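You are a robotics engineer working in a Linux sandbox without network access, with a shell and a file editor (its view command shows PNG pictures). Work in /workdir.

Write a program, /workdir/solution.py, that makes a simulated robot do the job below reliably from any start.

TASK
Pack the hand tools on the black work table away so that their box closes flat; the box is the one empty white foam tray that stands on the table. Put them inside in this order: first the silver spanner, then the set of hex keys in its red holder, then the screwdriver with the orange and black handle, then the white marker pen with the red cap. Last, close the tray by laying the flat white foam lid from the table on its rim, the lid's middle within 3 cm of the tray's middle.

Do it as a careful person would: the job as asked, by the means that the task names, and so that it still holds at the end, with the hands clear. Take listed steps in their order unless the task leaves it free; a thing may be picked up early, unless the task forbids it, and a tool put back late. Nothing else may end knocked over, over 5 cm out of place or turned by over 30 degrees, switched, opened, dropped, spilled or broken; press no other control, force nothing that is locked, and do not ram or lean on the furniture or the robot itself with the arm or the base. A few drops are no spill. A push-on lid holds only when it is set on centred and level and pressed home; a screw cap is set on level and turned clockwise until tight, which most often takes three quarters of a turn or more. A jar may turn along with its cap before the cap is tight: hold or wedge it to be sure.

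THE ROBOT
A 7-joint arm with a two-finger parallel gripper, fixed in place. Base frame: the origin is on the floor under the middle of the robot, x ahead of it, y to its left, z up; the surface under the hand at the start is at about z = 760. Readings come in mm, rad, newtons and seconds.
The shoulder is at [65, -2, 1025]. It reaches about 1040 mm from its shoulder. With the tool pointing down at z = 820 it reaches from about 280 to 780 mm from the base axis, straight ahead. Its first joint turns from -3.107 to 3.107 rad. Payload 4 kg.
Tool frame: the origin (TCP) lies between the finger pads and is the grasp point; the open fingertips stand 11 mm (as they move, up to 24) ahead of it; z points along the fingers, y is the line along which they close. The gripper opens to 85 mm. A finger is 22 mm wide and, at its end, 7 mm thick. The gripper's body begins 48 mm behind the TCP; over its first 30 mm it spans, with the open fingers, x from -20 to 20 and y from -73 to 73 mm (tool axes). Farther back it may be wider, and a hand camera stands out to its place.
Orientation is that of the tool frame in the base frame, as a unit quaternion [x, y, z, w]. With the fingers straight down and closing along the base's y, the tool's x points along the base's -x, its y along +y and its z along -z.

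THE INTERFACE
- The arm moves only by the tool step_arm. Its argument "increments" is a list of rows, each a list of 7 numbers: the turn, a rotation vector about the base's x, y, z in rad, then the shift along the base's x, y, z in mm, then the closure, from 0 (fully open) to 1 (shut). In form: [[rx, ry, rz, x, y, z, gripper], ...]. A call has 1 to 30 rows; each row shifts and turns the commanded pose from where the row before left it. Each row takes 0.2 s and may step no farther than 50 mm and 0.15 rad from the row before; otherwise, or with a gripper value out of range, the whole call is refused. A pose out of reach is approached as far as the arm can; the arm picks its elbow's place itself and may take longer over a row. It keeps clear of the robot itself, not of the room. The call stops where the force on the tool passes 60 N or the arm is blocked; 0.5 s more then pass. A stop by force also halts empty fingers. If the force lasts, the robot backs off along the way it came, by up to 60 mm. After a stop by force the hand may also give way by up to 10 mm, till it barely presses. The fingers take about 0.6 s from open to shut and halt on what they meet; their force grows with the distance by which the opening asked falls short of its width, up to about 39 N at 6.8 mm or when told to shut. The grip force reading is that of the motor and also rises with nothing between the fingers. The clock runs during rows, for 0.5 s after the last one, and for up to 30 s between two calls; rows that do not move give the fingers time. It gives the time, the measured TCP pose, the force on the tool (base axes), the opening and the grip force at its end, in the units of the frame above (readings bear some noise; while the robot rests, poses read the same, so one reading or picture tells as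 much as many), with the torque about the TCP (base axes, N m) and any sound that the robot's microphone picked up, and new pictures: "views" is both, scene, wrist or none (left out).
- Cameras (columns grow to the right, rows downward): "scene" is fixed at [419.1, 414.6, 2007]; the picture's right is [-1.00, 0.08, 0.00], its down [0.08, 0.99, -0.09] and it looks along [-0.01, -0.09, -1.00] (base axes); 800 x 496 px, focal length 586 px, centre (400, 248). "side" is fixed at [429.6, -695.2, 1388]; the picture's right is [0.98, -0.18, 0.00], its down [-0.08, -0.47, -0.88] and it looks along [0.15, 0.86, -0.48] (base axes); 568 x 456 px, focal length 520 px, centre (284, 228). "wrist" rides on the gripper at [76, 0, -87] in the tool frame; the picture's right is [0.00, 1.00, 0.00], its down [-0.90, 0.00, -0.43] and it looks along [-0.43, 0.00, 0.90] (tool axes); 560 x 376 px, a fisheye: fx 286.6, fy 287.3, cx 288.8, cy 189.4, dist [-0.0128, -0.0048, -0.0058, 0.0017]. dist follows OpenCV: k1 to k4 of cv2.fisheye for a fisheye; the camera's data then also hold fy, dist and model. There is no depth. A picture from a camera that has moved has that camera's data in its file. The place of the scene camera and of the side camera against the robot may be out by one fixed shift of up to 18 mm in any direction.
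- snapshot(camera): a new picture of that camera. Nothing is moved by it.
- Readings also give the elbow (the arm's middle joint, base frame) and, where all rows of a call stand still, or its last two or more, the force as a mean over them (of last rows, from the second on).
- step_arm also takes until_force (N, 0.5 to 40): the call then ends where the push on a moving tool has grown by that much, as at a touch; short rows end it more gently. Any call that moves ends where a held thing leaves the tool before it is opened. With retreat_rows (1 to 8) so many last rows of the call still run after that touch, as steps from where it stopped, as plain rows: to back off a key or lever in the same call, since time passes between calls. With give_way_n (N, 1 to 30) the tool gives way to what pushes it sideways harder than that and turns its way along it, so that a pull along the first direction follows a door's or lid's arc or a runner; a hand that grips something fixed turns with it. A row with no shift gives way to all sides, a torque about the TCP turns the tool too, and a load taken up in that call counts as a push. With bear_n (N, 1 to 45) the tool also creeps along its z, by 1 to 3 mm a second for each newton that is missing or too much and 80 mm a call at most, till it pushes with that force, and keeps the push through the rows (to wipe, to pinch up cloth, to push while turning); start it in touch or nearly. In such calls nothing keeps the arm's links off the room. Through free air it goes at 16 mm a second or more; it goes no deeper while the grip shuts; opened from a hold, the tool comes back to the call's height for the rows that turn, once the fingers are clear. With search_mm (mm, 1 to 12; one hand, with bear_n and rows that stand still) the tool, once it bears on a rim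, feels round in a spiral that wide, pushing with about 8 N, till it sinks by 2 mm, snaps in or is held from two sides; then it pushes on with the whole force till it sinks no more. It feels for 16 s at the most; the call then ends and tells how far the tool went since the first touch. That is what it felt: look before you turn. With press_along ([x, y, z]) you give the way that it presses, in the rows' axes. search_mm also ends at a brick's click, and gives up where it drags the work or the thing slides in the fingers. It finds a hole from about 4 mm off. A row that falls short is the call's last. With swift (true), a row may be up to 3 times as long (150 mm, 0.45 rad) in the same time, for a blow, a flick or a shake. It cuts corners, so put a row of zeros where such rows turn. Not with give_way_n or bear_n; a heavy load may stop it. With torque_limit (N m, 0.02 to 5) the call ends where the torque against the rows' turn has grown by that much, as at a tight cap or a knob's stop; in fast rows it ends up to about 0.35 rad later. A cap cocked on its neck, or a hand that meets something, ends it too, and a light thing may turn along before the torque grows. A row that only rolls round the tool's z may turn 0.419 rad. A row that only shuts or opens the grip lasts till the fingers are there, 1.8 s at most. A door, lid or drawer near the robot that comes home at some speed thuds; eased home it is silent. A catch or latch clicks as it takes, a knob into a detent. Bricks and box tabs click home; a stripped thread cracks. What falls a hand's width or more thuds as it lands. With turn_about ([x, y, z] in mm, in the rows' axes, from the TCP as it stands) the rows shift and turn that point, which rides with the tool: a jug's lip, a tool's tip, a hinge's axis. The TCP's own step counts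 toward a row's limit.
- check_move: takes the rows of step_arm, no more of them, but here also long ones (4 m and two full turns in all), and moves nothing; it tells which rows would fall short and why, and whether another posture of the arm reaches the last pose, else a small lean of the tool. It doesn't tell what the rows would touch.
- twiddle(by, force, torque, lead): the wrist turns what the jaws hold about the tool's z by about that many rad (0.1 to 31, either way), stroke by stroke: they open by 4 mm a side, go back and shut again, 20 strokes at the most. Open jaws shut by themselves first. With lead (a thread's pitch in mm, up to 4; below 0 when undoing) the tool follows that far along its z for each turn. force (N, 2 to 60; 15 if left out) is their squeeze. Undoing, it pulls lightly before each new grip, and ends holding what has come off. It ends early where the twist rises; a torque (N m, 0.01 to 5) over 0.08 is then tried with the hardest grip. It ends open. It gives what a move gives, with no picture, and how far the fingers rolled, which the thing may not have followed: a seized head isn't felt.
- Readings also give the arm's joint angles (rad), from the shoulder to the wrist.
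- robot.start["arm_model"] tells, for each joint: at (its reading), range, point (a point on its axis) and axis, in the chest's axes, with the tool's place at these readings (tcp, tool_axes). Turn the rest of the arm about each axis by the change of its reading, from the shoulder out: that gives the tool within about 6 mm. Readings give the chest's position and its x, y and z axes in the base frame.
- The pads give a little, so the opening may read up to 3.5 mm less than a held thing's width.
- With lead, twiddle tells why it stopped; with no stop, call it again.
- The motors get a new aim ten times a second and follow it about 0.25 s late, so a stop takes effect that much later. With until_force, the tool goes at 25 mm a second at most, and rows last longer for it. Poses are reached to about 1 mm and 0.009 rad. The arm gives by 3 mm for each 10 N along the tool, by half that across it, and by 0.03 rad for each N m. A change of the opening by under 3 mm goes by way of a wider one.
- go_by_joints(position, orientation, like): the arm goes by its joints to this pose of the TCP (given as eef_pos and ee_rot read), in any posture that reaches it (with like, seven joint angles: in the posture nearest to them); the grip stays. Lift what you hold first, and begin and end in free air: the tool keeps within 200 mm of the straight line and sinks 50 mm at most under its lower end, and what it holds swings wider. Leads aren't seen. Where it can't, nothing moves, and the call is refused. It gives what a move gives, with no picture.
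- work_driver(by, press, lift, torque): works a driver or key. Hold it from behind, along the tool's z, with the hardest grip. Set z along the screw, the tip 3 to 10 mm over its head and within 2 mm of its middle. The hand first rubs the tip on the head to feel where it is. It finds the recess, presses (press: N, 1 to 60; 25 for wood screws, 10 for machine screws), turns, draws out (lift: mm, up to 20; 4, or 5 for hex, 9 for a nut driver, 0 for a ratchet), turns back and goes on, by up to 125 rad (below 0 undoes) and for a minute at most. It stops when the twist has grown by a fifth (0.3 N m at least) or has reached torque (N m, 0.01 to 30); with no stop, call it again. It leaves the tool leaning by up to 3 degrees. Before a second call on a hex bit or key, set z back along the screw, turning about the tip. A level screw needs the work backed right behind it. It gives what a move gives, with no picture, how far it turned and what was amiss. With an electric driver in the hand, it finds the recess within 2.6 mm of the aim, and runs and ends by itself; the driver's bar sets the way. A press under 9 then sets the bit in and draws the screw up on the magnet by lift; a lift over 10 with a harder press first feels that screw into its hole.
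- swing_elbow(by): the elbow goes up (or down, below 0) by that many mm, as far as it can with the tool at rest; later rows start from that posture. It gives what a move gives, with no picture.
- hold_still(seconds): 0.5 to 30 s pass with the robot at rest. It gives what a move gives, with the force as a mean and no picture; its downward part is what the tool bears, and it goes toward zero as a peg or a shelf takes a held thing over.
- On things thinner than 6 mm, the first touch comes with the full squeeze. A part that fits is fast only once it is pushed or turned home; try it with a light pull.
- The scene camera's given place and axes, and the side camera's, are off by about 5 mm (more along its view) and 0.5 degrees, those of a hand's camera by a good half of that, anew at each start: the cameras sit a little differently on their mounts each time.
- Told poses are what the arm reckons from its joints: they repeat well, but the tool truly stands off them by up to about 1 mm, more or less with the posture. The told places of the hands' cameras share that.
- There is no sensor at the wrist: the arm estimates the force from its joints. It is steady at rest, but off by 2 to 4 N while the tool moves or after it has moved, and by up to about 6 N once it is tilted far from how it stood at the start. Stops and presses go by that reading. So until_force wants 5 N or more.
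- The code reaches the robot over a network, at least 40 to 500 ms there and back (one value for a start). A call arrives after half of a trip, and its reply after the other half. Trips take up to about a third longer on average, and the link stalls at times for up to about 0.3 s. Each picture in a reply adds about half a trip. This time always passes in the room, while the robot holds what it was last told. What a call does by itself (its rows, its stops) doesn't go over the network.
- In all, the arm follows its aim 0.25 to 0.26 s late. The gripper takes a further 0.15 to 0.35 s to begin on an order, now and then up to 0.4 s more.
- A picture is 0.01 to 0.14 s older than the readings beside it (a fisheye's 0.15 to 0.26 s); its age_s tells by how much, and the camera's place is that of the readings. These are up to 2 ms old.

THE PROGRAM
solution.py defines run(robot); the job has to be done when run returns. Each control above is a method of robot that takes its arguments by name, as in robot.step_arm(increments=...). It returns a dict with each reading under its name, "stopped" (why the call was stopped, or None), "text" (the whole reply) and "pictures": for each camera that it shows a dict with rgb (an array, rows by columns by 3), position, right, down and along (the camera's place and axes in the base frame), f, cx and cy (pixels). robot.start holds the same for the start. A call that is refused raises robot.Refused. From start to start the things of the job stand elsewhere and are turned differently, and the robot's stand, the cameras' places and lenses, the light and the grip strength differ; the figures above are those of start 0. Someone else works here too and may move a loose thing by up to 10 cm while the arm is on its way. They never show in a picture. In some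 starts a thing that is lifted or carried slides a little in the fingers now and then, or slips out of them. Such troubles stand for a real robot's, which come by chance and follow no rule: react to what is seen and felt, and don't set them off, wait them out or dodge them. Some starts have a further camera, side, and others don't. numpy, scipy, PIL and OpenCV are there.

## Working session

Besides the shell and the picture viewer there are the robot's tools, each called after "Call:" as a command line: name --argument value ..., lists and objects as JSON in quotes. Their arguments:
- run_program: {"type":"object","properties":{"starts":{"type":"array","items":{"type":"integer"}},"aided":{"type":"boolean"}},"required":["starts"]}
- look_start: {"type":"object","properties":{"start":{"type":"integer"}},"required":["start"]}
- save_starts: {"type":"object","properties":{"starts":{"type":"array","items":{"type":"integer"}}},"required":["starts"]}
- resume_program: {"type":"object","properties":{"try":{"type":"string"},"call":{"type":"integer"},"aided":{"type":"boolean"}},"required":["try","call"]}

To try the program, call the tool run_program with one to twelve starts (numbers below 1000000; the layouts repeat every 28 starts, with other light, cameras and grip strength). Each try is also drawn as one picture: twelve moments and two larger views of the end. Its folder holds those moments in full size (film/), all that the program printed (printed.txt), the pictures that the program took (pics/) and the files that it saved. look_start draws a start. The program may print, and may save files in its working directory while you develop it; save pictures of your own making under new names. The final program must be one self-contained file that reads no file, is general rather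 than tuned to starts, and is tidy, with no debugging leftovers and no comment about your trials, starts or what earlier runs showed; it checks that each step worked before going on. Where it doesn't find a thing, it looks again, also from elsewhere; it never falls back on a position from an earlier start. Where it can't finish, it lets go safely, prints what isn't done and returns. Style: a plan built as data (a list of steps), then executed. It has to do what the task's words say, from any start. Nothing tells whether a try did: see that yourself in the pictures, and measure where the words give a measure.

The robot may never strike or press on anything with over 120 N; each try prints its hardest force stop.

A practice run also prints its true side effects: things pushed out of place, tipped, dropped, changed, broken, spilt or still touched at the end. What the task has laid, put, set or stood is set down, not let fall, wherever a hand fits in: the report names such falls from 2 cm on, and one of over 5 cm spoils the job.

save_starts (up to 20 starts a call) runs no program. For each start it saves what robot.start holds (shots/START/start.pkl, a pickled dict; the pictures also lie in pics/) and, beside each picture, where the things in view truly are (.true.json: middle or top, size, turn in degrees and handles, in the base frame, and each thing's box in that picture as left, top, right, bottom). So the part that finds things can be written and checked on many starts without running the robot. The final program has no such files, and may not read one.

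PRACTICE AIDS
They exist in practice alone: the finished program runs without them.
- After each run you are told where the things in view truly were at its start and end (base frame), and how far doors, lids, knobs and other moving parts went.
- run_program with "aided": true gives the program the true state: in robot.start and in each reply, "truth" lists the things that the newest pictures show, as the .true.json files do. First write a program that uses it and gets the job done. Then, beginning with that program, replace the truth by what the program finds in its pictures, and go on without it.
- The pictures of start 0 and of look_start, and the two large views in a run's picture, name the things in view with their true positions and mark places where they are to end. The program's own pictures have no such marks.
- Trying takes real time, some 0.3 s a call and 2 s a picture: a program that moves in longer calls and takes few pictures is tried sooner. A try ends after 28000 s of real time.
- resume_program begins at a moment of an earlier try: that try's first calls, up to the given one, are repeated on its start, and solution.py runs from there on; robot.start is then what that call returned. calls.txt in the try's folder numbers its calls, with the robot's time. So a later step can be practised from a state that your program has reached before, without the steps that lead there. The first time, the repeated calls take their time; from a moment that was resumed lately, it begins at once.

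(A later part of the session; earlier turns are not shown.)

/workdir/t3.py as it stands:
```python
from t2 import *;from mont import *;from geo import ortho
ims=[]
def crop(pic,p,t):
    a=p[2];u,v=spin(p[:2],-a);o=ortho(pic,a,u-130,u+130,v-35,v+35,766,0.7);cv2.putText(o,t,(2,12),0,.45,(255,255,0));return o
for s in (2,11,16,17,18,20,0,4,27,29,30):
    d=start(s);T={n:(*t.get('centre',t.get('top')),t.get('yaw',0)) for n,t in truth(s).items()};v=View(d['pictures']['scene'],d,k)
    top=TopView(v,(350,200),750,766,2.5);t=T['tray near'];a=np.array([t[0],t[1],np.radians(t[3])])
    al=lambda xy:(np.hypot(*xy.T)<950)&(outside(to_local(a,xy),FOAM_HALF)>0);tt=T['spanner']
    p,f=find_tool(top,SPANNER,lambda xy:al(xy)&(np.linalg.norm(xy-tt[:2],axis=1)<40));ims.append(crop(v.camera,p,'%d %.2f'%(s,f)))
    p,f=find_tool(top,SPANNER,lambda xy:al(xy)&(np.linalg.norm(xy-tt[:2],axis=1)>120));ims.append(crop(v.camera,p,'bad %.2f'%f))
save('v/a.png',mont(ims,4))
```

View /workdir/v/a.png

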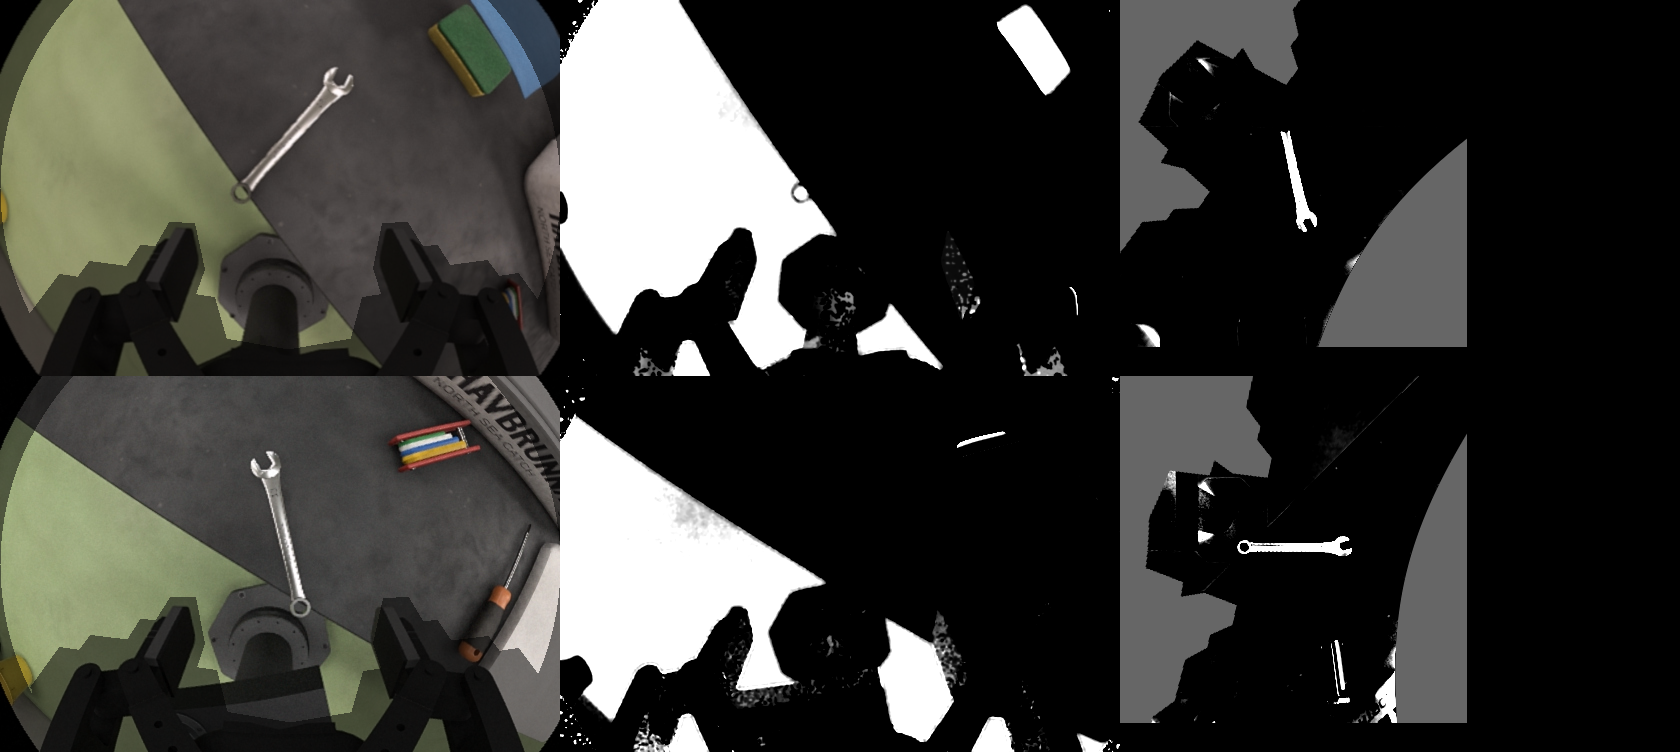

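```bash
cd /workdir; sed -i 's/^    a=p\[2\];u,v/    if p is None: return np.zeros((9,9,3),np.uint8)\n    a=p[2];u,v/' t3.py; python3 t3.py
```

```text
(no output)
```

View /workdir/v/a.png

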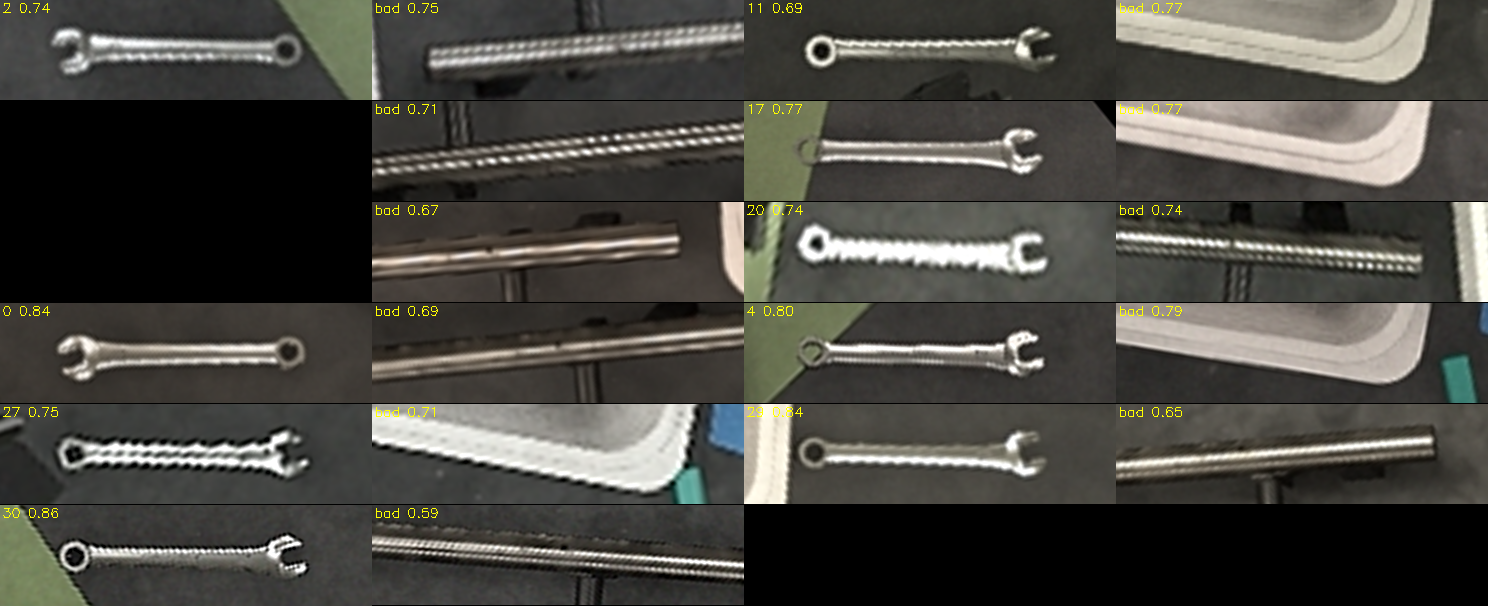

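```bash
cd /workdir && ls && ls src runs && wc -l src/* && cat src/a_head.py src/b_kin.py
```

```text
base_exp.py
geo.py
ke.py
kin_exp.py
mont.py
pics
runs
shots
sol_v.py
solution.py
src
start0
t1.py
t2.py
t3.py
tr.py
v
vw.py
runs:
003_start0
004_start0
004_start12
004_start13
004_start9
005_start0
006_start11
006_start14
006_start17
006_start24
006_start4
006_start8

src:
a_head.py
b_kin.py
c_vis.py
d_arm.py
x_collect.py
z_dev.py
  175 src/a_head.py
   74 src/b_kin.py
  264 src/c_vis.py
  169 src/d_arm.py
    6 src/x_collect.py
   38 src/z_dev.py
  726 total
"""Pack four hand tools into the foam tray, in order, and close it with the foam lid.

The tools are found by their colours, taken from above and set down side by side on the
tray's floor.  The lid is wider than the gripper opens, so it is slid over the table's edge,
pinched from the side, laid on the rim and slid to the middle.

Lengths are in mm and angles in rad, in the base frame.  A "place" is (x, y, yaw).
"""
import itertools
from dataclasses import dataclass
from functools import cached_property

import cv2
import numpy as np
from scipy import ndimage, optimize
from scipy.spatial.transform import Rotation

UP = np.array([0.0, 0.0, 1.0])
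TABLE_Z = 760.0
FOAM_HALF = np.array([200.0, 137.5])    # outline of both the tray and the lid
FOAM_CORNER = 27.0
HOLLOW_HALF = np.array([164.0, 101.5])  # the tray's inside
HOLLOW_CORNER = 20.0
TRAY_FLOOR = 21.0                       # heights above the table
TRAY_LEDGE = 99.0
TRAY_RIM = 110.0
LID_THICK = 26.0
LID_WIDEST = 20.0                       # where its rounded edge shows against the table
FULL_OPEN = 85.0


class Setback(Exception):
    """A step did not work out; it may be tried again after a fresh look."""


@dataclass(frozen=True)
class Tool:
    """A hand tool in its own frame: x along it, the origin at its middle."""
    name: str
    blocks: tuple       # its shape, as (x from, x to, half width, height)
    grip_x: float       # where it is gripped, near its centre of mass
    grip_width: float
    looks: tuple        # (colour class, patches), a patch being (x from, x to, y from, y to)

    @property
    def height(self):
        return max(block[3] for block in self.blocks)


def both_sides(x0, x1, y0, y1):
    return (x0, x1, y0, y1), (x0, x1, -y1, -y0)


SPANNER = Tool(
    "spanner", ((-89, 60, 11, 9), (60, 89, 16, 9)), 3.0, 14.0,
    (("pale", ((-20, 20, -6, 6),)), ("pale", ((-56, -22, -5, 5),)), ("pale", ((22, 56, -7, 7),)),
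     ("pale", both_sides(64, 80, 8, 13) + ((58, 64, -7, 7),)),
     ("pale", both_sides(-84, -70, 7, 10) + ((-88, -85, -4, 4), (-66, -54, -5, 5))),
     ("ground", ((-60, 52, 12, 20),)), ("ground", ((-60, 52, -20, -12),)),
     ("ground", ((92, 104, -10, 10), (78, 86, -2, 2))), ("ground", ((-104, -92, -8, 8), (-80, -76, -2, 2))),
     ("not red", ((-90, -30, -8, 8),)), ("not red", ((30, 90, -8, 8),))))
HEX_KEYS = Tool(
    "hex key set", ((-53, 53, 18, 28),), 0.0, 36.0,
    (("red-framed", ((-18, 18, -17, 17),)), ("red-framed", ((-52, -22, -17, 17),)),
     ("red-framed", ((22, 52, -17, 17),)),
     ("not red", both_sides(-50, 50, 20, 38)), ("not red", ((55, 71, -18, 18), (-71, -55, -18, 18)))))
SCREWDRIVER = Tool(
    "screwdriver", ((-103, 0, 17, 31), (0, 102, 4, 19)), -50.0, 31.0,
    (("orange", ((-99, -89, -11, 11),)), ("orange", ((-24, -4, -12, 12),)),
     ("black", ((-82, -31, -10, 10),)), ("pale", ((6, 80, -1, 1),)),
     ("not orange", both_sides(-24, -4, 17, 23) + both_sides(-99, -89, 19, 25)),
     ("ground", both_sides(8, 80, 8, 12))))
MARKER = Tool(
    "marker pen", ((-68, 68, 10, 19),), 0.0, 18.0,
    (("red", ((20, 42, -7, 7),)), ("red", ((42, 64, -7, 7),)),
     ("white", ((-58, -22, -7, 7),)), ("white", ((-22, 14, -7, 7),)),
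     ("not red", both_sides(20, 64, 13, 21) + ((71, 79, -8, 8),)),
     ("ground", both_sides(-58, 14, 13, 19))))
TOOLS = (SPANNER, HEX_KEYS, SCREWDRIVER, MARKER)


# ---------------------------------------------------------------- geometry

def wrap(angle, period=2 * np.pi):
    return (angle + period / 2) % period - period / 2


def ramp(value, low, high):
    return np.clip((value - low) / (high - low), 0.0, 1.0)


def heading(angle):
    return np.stack([np.cos(angle), np.sin(angle)], -1)


def at_height(xy, z):
    xy = np.asarray(xy, float)
    return np.concatenate([xy, np.broadcast_to(z, xy.shape[:-1])[..., None]], -1)


def turn(axis, angle):
    """Rotation matrices about one axis, for an angle or an array of angles."""
    x, y, z = axis
    cross = np.array([[0, -z, y], [z, 0, -x], [-y, x, 0]], float)
    angle = np.asarray(angle, float)[..., None, None]
    return np.eye(3) + np.sin(angle) * cross + (1 - np.cos(angle)) * (cross @ cross)


def spin(xy, angle):
    xy = np.asarray(xy, float)
    c, s = np.cos(angle), np.sin(angle)
    return np.stack([c * xy[..., 0] - s * xy[..., 1], s * xy[..., 0] + c * xy[..., 1]], -1)


def to_world(place, xy):
    return spin(xy, place[..., 2]) + place[..., :2]


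def to_local(place, xy):
    return spin(xy - place[..., :2], -place[..., 2])


def lattice(*axes):
    """Every combination of the given values, one to a row."""
    return np.stack(np.meshgrid(*axes, indexing="ij"), -1).reshape(-1, len(axes)).astype(float)


def spread(low, high, step):
    return np.linspace(low, high, int(np.ceil(abs(high - low) / step)) + 1)


def outside(xy, half, corner=0.0):
    """Signed distance from a rounded rectangle about the origin."""
    over = np.abs(xy) - (np.asarray(half) - corner)
    x, y = over[..., 0], over[..., 1]
    return np.hypot(np.maximum(x, 0), np.maximum(y, 0)) + np.minimum(np.maximum(x, y), 0) - corner


def foam_outline(step):
    """Points round the foam's outline, and the outward normals there."""
    a, b = FOAM_HALF - FOAM_CORNER
    cores, angles = [], []
    for side, (depth, half) in enumerate([(a, b), (b, a), (a, b), (b, a)]):
        angle = side * np.pi / 2
        along = spread(-half, half, step)
        bend = spread(0, np.pi / 2, step / FOAM_CORNER)[1:-1]
        cores += [spin(lattice([depth], along), angle), spin([depth, half], angle + 0 * bend)]
        angles += [angle + 0 * along, angle + bend]
    normals = heading(np.concatenate(angles))
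    return np.concatenate(cores) + FOAM_CORNER * normals, normals


def fingertip(width):
    """How far the fingertips stand ahead of the TCP at an opening."""
    return 11.0 + 0.925 * (np.sqrt(57.15 ** 2 - (width / 2 - 4.9) ** 2) - 43.0)


def hand_boxes(width):
    """The hand as boxes in the tool frame, (x from, x to, y from, y to, z from, z to)."""
    y, tip = width / 2, fingertip(width)
    finger = [(-11, 11, y, y + 8, tip - 18, tip), (-11, 11, y, y + 15, tip - 40, tip - 18),
              (-19, 19, y, y + 24, tip - 50, tip - 40), (-20, 20, y / 2, y + 32, tip - 66, tip - 50),
              (-20, 20, 0, 73, -100, tip - 66 - 0.3 * (FULL_OPEN - width))]
    other = [(x0, x1, -y1, -y0, z0, z1) for x0, x1, y0, y1, z0, z1 in finger]
    body = [(-56, 40, -38, 38, -140, -75), (62, 102, -16, 16, -120, -79), (-47, 82, -47, 47, -200, -135)]
    return finger + other, body


def hand_points(width):
    """Corners and edge points of the hand's boxes, in the tool frame."""
    fingers, body = hand_boxes(width)
    return np.concatenate([lattice(spread(x0, x1, 45), spread(y0, y1, 50), spread(z0, z1, 45))
                           for x0, x1, y0, y1, z0, z1 in fingers + body])


# ---------------------------------------------------------------- the arm's model

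class Kinematics:
    """Forward and inverse kinematics, for many postures at once (one to a row)."""

    def __init__(self, start):
        model, chest = start["arm_model"], np.array(start["chest position"])
        self.at = np.array(model["at"])
        self.low, self.high = np.array(model["range"]).T
        self.points = np.array(model["point"]) + chest
        self.axes = np.array([np.array(axis) / np.linalg.norm(axis) for axis in model["axis"]])
        self.tcp = np.array(model["tcp"]) + chest
        self.tool = Rotation.from_matrix(np.array(model["tool_axes"]).T).as_matrix()
        self.shoulder = np.append(self.points[0, :2], self.points[1, 2])
        self.upper_arm, self.forearm, self.hand = np.linalg.norm(
            np.diff([*self.points[[1, 3, 5]], self.tcp], axis=0), axis=1)

    def forward(self, joints):
        """The TCP, the tool's axes, and a point on each joint's axis with its direction."""
        rot, shift = np.tile(np.eye(3), (len(joints), 1, 1)), np.zeros((len(joints), 3))
        points, axes = [], []
        for point, axis, angle in zip(self.points, self.axes, (joints - self.at).T):
            points.append(rot @ point + shift)
            axes.append(rot @ axis)
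            rot = rot @ turn(axis, angle)
            shift = points[-1] - rot @ point
        return rot @ self.tcp + shift, rot @ self.tool, np.stack(points, 1), np.stack(axes, 1)

    def solve(self, joints, pos, rot, rounds=4):
        """The nearest postures that reach the poses, and the miss before the last round."""
        for _ in range(rounds):
            tcp, tool, points, axes = self.forward(joints)
            twist = 0.5 * np.cross(tool, rot, axis=-2).sum(-1)
            error = np.concatenate([(pos - tcp) / 300, twist], -1)
            jacobian = np.concatenate([np.cross(axes, tcp[:, None] - points) / 300, axes], -1)
            damped = jacobian.swapaxes(1, 2) @ jacobian + 1e-3 * np.eye(6)
            joints = joints + np.clip((jacobian @ np.linalg.solve(damped, error[..., None]))[..., 0], -0.3, 0.3)
        return joints, 300 * np.abs(error).max(-1)

    def wrist(self, pos, rot):
        return pos - self.hand * rot[..., 2]

    def stretch(self, pos, rot):
        """The distance from the shoulder to the wrist at a pose."""
        return np.linalg.norm(self.wrist(pos, rot) - self.shoulder, axis=-1)

    def polar(self, pos):
        """Bearing and distance from the first joint's axis."""
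        x, y = pos[..., 0] - self.shoulder[0], pos[..., 1] - self.shoulder[1]
        return np.arctan2(y, x), np.hypot(x, y)

    def posture(self, pos, rot, swivel=0.0, bend=1.0):
        """Postures for poses: the elbow is swivelled from the top, the wrist bent either way."""
        def zyz(m, sign):
            return (np.arctan2(sign * m[:, 1, 2], sign * m[:, 0, 2]), sign * np.arccos(np.clip(m[:, 2, 2], -1, 1)),
                    np.arctan2(sign * m[:, 2, 1], -sign * m[:, 2, 0]))

        a, b = self.upper_arm, self.forearm
        line = self.wrist(pos, rot) - self.shoulder
        length = np.linalg.norm(line, axis=-1)
        c = np.clip(length, a - b + 1, a + b - 1)
        elbow = np.arccos((c * c - a * a - b * b) / (2 * a * b))
        lean = np.arccos(line[:, 2] / length) - np.arccos((c * c + a * a - b * b) / (2 * a * c))
        upper = (Rotation.from_rotvec(line * (swivel / length)[:, None]).as_matrix()
                 @ turn(UP, np.arctan2(line[:, 1], line[:, 0])) @ turn((0, 1, 0), lean))
        q1, q2, q3 = zyz(upper, np.where((lean < 0) & (swivel == 0), -1.0, 1.0))
        q5, q6, q7 = zyz((upper @ turn((0, 1, 0), elbow)).swapaxes(1, 2) @ rot @ turn(UP, np.pi), bend)
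        return self.solve(np.stack([q1, q2, -q3, elbow, -q5, q6, -q7], -1), pos, rot, 6)

    def margin(self, joints):
        """How far the postures stay from the joints' ends."""
        return np.minimum(joints - self.low, self.high - joints).min(-1)
```

```bash
cd /workdir && cat src/c_vis.py
```

```text
# ---------------------------------------------------------------- seeing

class View:
    """One picture with its camera, and the robot's pose when it was taken."""

    def __init__(self, picture, reading, kinematics):
        self.camera, self.reading, self.kinematics = picture, reading, kinematics
        self.eye = np.array(picture["position"], float)
        self.on_hand = picture.get("model") == "fisheye"

    def project(self, points):
        cam = self.camera
        x, y, z = ((points - self.eye) @ np.array(cam[axis]) for axis in ("right", "down", "along"))
        if self.on_hand:
            radius = np.hypot(x, y) + 1e-9
            angle = np.minimum(np.arctan2(radius, z), 1.6)
            scale = angle * np.polyval([*cam["dist"][::-1], 1.0], angle ** 2) / radius
        else:
            scale = 1 / np.maximum(z, 1.0)
        return np.stack([cam["cx"] + cam["f"] * scale * x, cam["cy"] + cam.get("fy", cam["f"]) * scale * y], -1)

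    def sample(self, image, points):
        """The image's values where a two-dimensional array of base-frame points shows."""
        return cv2.remap(image, self.project(points).astype(np.float32), None, cv2.INTER_LINEAR)

    @cached_property
    def colour(self):
        """The picture with its colour cast taken out."""
        rgb = self.camera["rgb"].astype(np.float32) + 1
        pixels = rgb[::4, ::4].reshape(-1, 3)
        tints = np.log(pixels[(pixels.min(1) > 30) & (pixels.max(1) < 250)])
        tints -= tints.mean(1, keepdims=True)
        cast = np.zeros(3, np.float32)
        for width in (0.2, 0.12, 0.08):
            near = np.linalg.norm(tints - cast, axis=1) < width
            if near.any():
                cast = np.median(tints[near], 0)
        return rgb / np.exp(cast)

    @cached_property
    def grey(self):
        return self.colour.mean(2)

    @cached_property
    def clear(self):
        """One where the picture shows the room, zero where the robot or the lens's rim hides it."""
        mask = np.ones(self.grey.shape, np.uint8)
        pos, rot = np.array(self.reading["eef_pos"]), Rotation.from_quat(self.reading["ee_rot"]).as_matrix()
        fingers, body = hand_boxes(self.reading["gripper_width"])
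        pad = np.array([-1, 1]) * (2 if self.on_hand else 22)
        shapes = [lattice(*(np.reshape(box, (3, 2)) + pad)) @ rot.T + pos
                  for box in (fingers if self.on_hand else fingers + body)]
        if self.on_hand:
            rows, columns = np.indices(mask.shape)
            mask[np.hypot(columns - mask.shape[1] / 2, rows - mask.shape[0] / 2) > 0.5 * mask.shape[1]] = 0
        else:
            joints = self.kinematics.forward(np.array([self.reading["joint angles"]]))[2][0]
            chain = [joints[0] - 150 * UP, *joints[[1, 3, 5, 6]]]
            ball = lattice(*[[-1, -0.4, 0.4, 1]] * 3)
            ball *= 72 / np.linalg.norm(ball, axis=1, keepdims=True)
            shapes += [np.concatenate([a + ball, b + ball]) for a, b in zip(chain, chain[1:])]
        for shape in shapes:
            corners = np.clip(self.project(shape), -5000, 5000).astype(np.int32)
            cv2.fillConvexPoly(mask, cv2.convexHull(corners), 0)
        return mask.astype(np.float32)

    @cached_property
    def greyness(self):
        smooth = cv2.GaussianBlur(self.colour, (0, 0), 0.7)
        return smooth.min(2) / smooth.max(2)

    @cached_property
    def white(self):
        level = cv2.threshold(np.clip(self.colour.min(2), 0, 255).astype(np.uint8), 0, 255, cv2.THRESH_OTSU)[0]
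        level = np.clip(level, 110, 135)
        return (ramp(self.grey, level - 20, level + 20) * ramp(self.greyness, 0.78, 0.86)).astype(np.float32)

    @cached_property
    def green(self):
        r, g, b = cv2.split(cv2.GaussianBlur(self.colour, (0, 0), 0.8))
        return (ramp(g / b, 1.12, 1.3) * ramp(g / r, 0.97, 1.04)).astype(np.float32)


class TopView:
    """A square of a view, redrawn as seen from above at one height, with its colour classes."""

    def __init__(self, view, centre, half, z, step, on_foam=False):
        self.view, self.step, self.on_foam = view, step, on_foam
        self.origin = np.asarray(centre[:2]) - half
        line = np.arange(0, 2 * half, step)
        self.xy = lattice(line, line).reshape(len(line), len(line), 2) + self.origin
        self.points = at_height(self.xy, z)
        self.clear = self.draw(view.clear)

    def draw(self, image):
        return self.view.sample(image, self.points)

    @cached_property
    def classes(self):
        view = self.view
        r, g, b = cv2.split(self.draw(view.colour) + 1)
        grey = (r + g + b) / 3
        ground = cv2.medianBlur(np.clip(grey, 1, 255).astype(np.uint8), int(35 / self.step) * 2 + 1)
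        warm = ramp((r - b) / r, 0.25, 0.45) * ramp(r - b, 15, 35)
        hue = (g - b) / np.maximum(r - b, 1)
        red = warm * ramp(hue, 0.24, 0.14)
        orange = warm * ramp(hue, 0.16, 0.26) * ramp(hue, 0.62, 0.52)
        if self.on_foam:
            stands_out = ramp(np.abs(np.log(grey / ground)), 0.06, 0.16)
        else:
            stands_out = ramp(grey / np.minimum(ground, 115), 1.15, 1.5)
        pale = stands_out * ramp(self.draw(view.greyness), 0.6, 0.75) * (1 - self.draw(view.green))
        white = self.draw(view.white)
        found = {"red": red, "not red": 1 - red, "red-framed": self.framed(red > 0.4), "orange": orange,
                 "not orange": 1 - orange, "pale": pale, "ground": 1 - pale, "white": white,
                 "black": (1 - white) * (1 - warm)}
        return {name: self.unless_hidden(image, 0.8 if name.startswith(("not", "ground")) else 0.4)
                for name, image in found.items()}

    def unless_hidden(self, image, doubt):
        return image * self.clear + doubt * (1 - self.clear)

    def framed(self, mask):
        """The hulls of groups of patches that lie close together."""
        size = int(14 / self.step) * 2 + 1
        groups, _ = ndimage.label(cv2.dilate(mask.astype(np.uint8), cv2.getStructuringElement(cv2.MORPH_ELLIPSE, (size, size))))
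        hulls = np.zeros(mask.shape, np.float32)
        for rows, columns in ndimage.value_indices(groups * mask, ignore_value=0).values():
            cv2.fillConvexPoly(hulls, cv2.convexHull(np.column_stack([columns, rows]).astype(np.int32)), 1.0)
        return hulls

    def read(self, image, xy, order=0):
        cells = np.moveaxis((xy - self.origin) / self.step, -1, 0)
        return ndimage.map_coordinates(image, cells, order=order, mode="constant")

    def match(self, parts, places, order=0):
        """How well a pattern of (image, points) fits at each place, from 0 to 1."""
        shares = [self.read(image, to_world(places[:, None], points), order).mean(1) for image, points in parts]
        return ((np.array(shares) + 1e-3) ** -2).mean(0) ** -0.5

    def best_match(self, parts, places):
        """The best place for a pattern, polished, and its fit; weak places are weeded out part by part."""
        for image, points in parts:
            few = points[::max(1, len(points) // 7)]
            places = places[self.read(image, to_world(places[:, None], few)).mean(1) > 0.08]
        if not len(places):
            return None, 0.0
        best = places[np.argmax(self.match([(image, points[::3]) for image, points in parts], places))]
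        smooth = [(cv2.GaussianBlur(image, (0, 0), 1.2), points) for image, points in parts]
        for size in (2, 1, 1, 0.5, 0.25):
            near = best + size * lattice(*[[0, -1, 1]] * 3) * [self.step, self.step, 0.02]
            best = near[np.argmax(self.match(smooth, near, 1))]
        return best, self.match(parts, best[None], 1)[0]


def find_tool(top, tool, allowed):
    """The place of a tool in a top view, among the points that `allowed` admits, and its fit."""
    parts = [(top.classes[colour],
              np.concatenate([lattice(spread(x0, x1, 4), spread(y0, y1, 2.5)) for x0, x1, y0, y1 in patches]))
             for colour, patches in tool.looks]
    image, points = parts[0]
    skip = max(1, round(3 / top.step))
    seeds = top.xy[::skip, ::skip][cv2.blur(image * top.clear, (3, 3))[::skip, ::skip] > 0.3]
    seeds = seeds[allowed(seeds)]
    yaws = np.radians(np.arange(0, 360, 4))
    middles = seeds[:, None] - spin(points.mean(0), yaws)
    return top.best_match(parts, at_height(middles, yaws).reshape(-1, 3))


def find_foam(view, z, centre, half, avoid=None):
    """The rough place of a foam outline at height z, and its fit."""
    top = TopView(view, centre, half + 250, z, 6.0)
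    white = top.draw(view.white)
    within, around = top.unless_hidden(white, 0.45), top.unless_hidden(1 - white, 0.45)
    points, normals = foam_outline(18)
    parts = [(within, points - 9 * normals), (around, points + 12 * normals),
             (within, lattice(spread(-170, 170, 40), spread(-110, 110, 40)))]
    seeds = top.xy[::2, ::2][cv2.blur(white * top.clear, (35, 35))[::2, ::2] > 0.4]
    seeds = seeds[np.linalg.norm(seeds - centre[:2], axis=1) < half]
    if avoid is not None:
        seeds = seeds[np.linalg.norm(seeds - avoid[:2], axis=1) > 230]
    yaws = np.radians(np.arange(0, 180, 5))
    return top.best_match(parts, np.column_stack([np.repeat(seeds, len(yaws), 0), np.tile(yaws, len(seeds))]))


def relief(view, place, z):
    """How uneven the shading inside a foam outline is: low on the flat lid, high in the open tray."""
    xs, ys = spread(-180, 180, 5), spread(-118, 118, 5)
    points = at_height(to_world(place, lattice(xs, ys)), z).reshape(len(xs), len(ys), 3)
    grey = cv2.GaussianBlur(np.log(view.sample(view.grey, points) + 1), (0, 0), 1)
    seen = cv2.erode(view.sample(view.clear, points), np.ones((9, 9))) > 0.99
    slope = np.hypot(*np.gradient(grey))
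    return float(np.percentile(slope[seen], 80)) if seen.any() else 0.0


def trace_outline(view, place, top_z, foot_z, reach):
    """Where white gives way to dark near a foam outline: points, their heights and normals."""
    points, normals = foam_outline(8)
    points, normals = to_world(place, points), spin(normals, place[2])
    side_shows = ((view.eye[:2] - points) * normals).sum(1) > 0
    heights = np.where(side_shows, foot_z, top_z)
    offsets = np.arange(-reach - 6, reach + 6, 0.5)
    lines = at_height(points[:, None] + normals[:, None] * offsets[:, None], heights[:, None])
    grey, white = view.sample(view.colour.min(2), lines), view.sample(view.white, lines)
    fall = -ndimage.gaussian_filter1d(grey, 3, axis=1, order=1)[:, 12:-12] * (1.05 - white[:, 24:])
    index = fall.argmax(1)
    rows = np.arange(len(points))
    clear = ndimage.minimum_filter1d(view.sample(view.clear, lines), 21, axis=1) > 0.99
    found = clear[rows, index + 12] & (grey[rows, index] > 1.3 * grey[rows, index + 24])
    in_sight = clear[:, len(offsets) // 2]
    return (points + normals * offsets[index + 12, None])[found], side_shows[found], in_sight.sum()


def fit_foam(view, place, top_z, foot_z):
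    """A foam outline's exact place, and the share of its visible length that bears this out.

    The height is fitted along with the place, as the cameras' distances are not exactly known.
    """
    guess = fitted = np.append(place, 0.0)
    for reach, slack in ((24, 4.0), (12, 2.0), (7, 1.0)):
        lift = fitted[3]
        points, side_shows, in_sight = trace_outline(view, fitted[:3], top_z + lift, foot_z + lift, reach)
        if len(points) < 25:
            return place, 0.0
        weight = np.where(side_shows, 0.3, 1.0)
        slant = (view.eye[:2] - points) / (view.eye[2] - top_z)

        def misses(trial):
            local = to_local(trial[:3], points + slant * (trial[3] - lift))
            return np.append(weight * outside(local, FOAM_HALF, FOAM_CORNER), [0.02, 0.02, 0.02, 0.1] * (trial - guess))

        bounds = np.array([np.inf, np.inf, np.inf, 12 if view.on_hand else 35])
        fitted = optimize.least_squares(misses, fitted, loss="cauchy", f_scale=slack, x_scale=[1, 1, 0.01, 1],
                                        bounds=(-bounds, bounds)).x
    return fitted[:3], float((np.abs(misses(fitted)[:-4]) < 3).sum() / max(in_sight, 50))


def floor_border(view):
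    """Points where the dark table hides the green floor, as seen from above the table."""
    top = TopView(view, view.eye, 600, TABLE_Z, 2.0)
    green = cv2.GaussianBlur(top.draw(view.green), (0, 0), 1.0)
    usable = cv2.erode(top.clear * (1 - top.draw(view.white)), np.ones((9, 9))) > 0.3
    floor = (green > 0.5).astype(np.uint8)
    border = (floor > cv2.erode(floor, cv2.getStructuringElement(cv2.MORPH_CROSS, (3, 3)))) & usable
    points, to_floor = top.xy[border], np.stack(np.gradient(green), -1)[border]
    to_floor /= np.linalg.norm(to_floor, axis=1, keepdims=True) + 1e-9
    return points[(((points - view.eye[:2]) * to_floor).sum(1) > 10) & ((points * to_floor).sum(1) < -150)]


def find_edge(points):
    """The table's near edge: a place on it whose x runs along it and whose y points across the table."""
    bearings = np.radians(np.arange(-120, 120, 0.5))
    bins = np.arange(150, 650, 4.0)
    votes = np.array([np.histogram(points @ heading(bearing), bins)[0] for bearing in bearings], float)
    row, column = np.unravel_index(ndimage.uniform_filter1d(votes, 3, axis=1).argmax(), votes.shape)
    edge = at_height(heading(bearings[row]) * (bins[column] + 2), bearings[row] - np.pi / 2)
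    along, across = to_local(edge, points).T
    chosen = np.abs(across) < 9
    if chosen.sum() < 100 or np.ptp(along[chosen]) < 400:
        return None
    slope, offset = np.polyfit(along[chosen], across[chosen], 1)
    return np.append(to_world(edge, np.array([0, offset])), edge[2] + np.arctan(slope))
```

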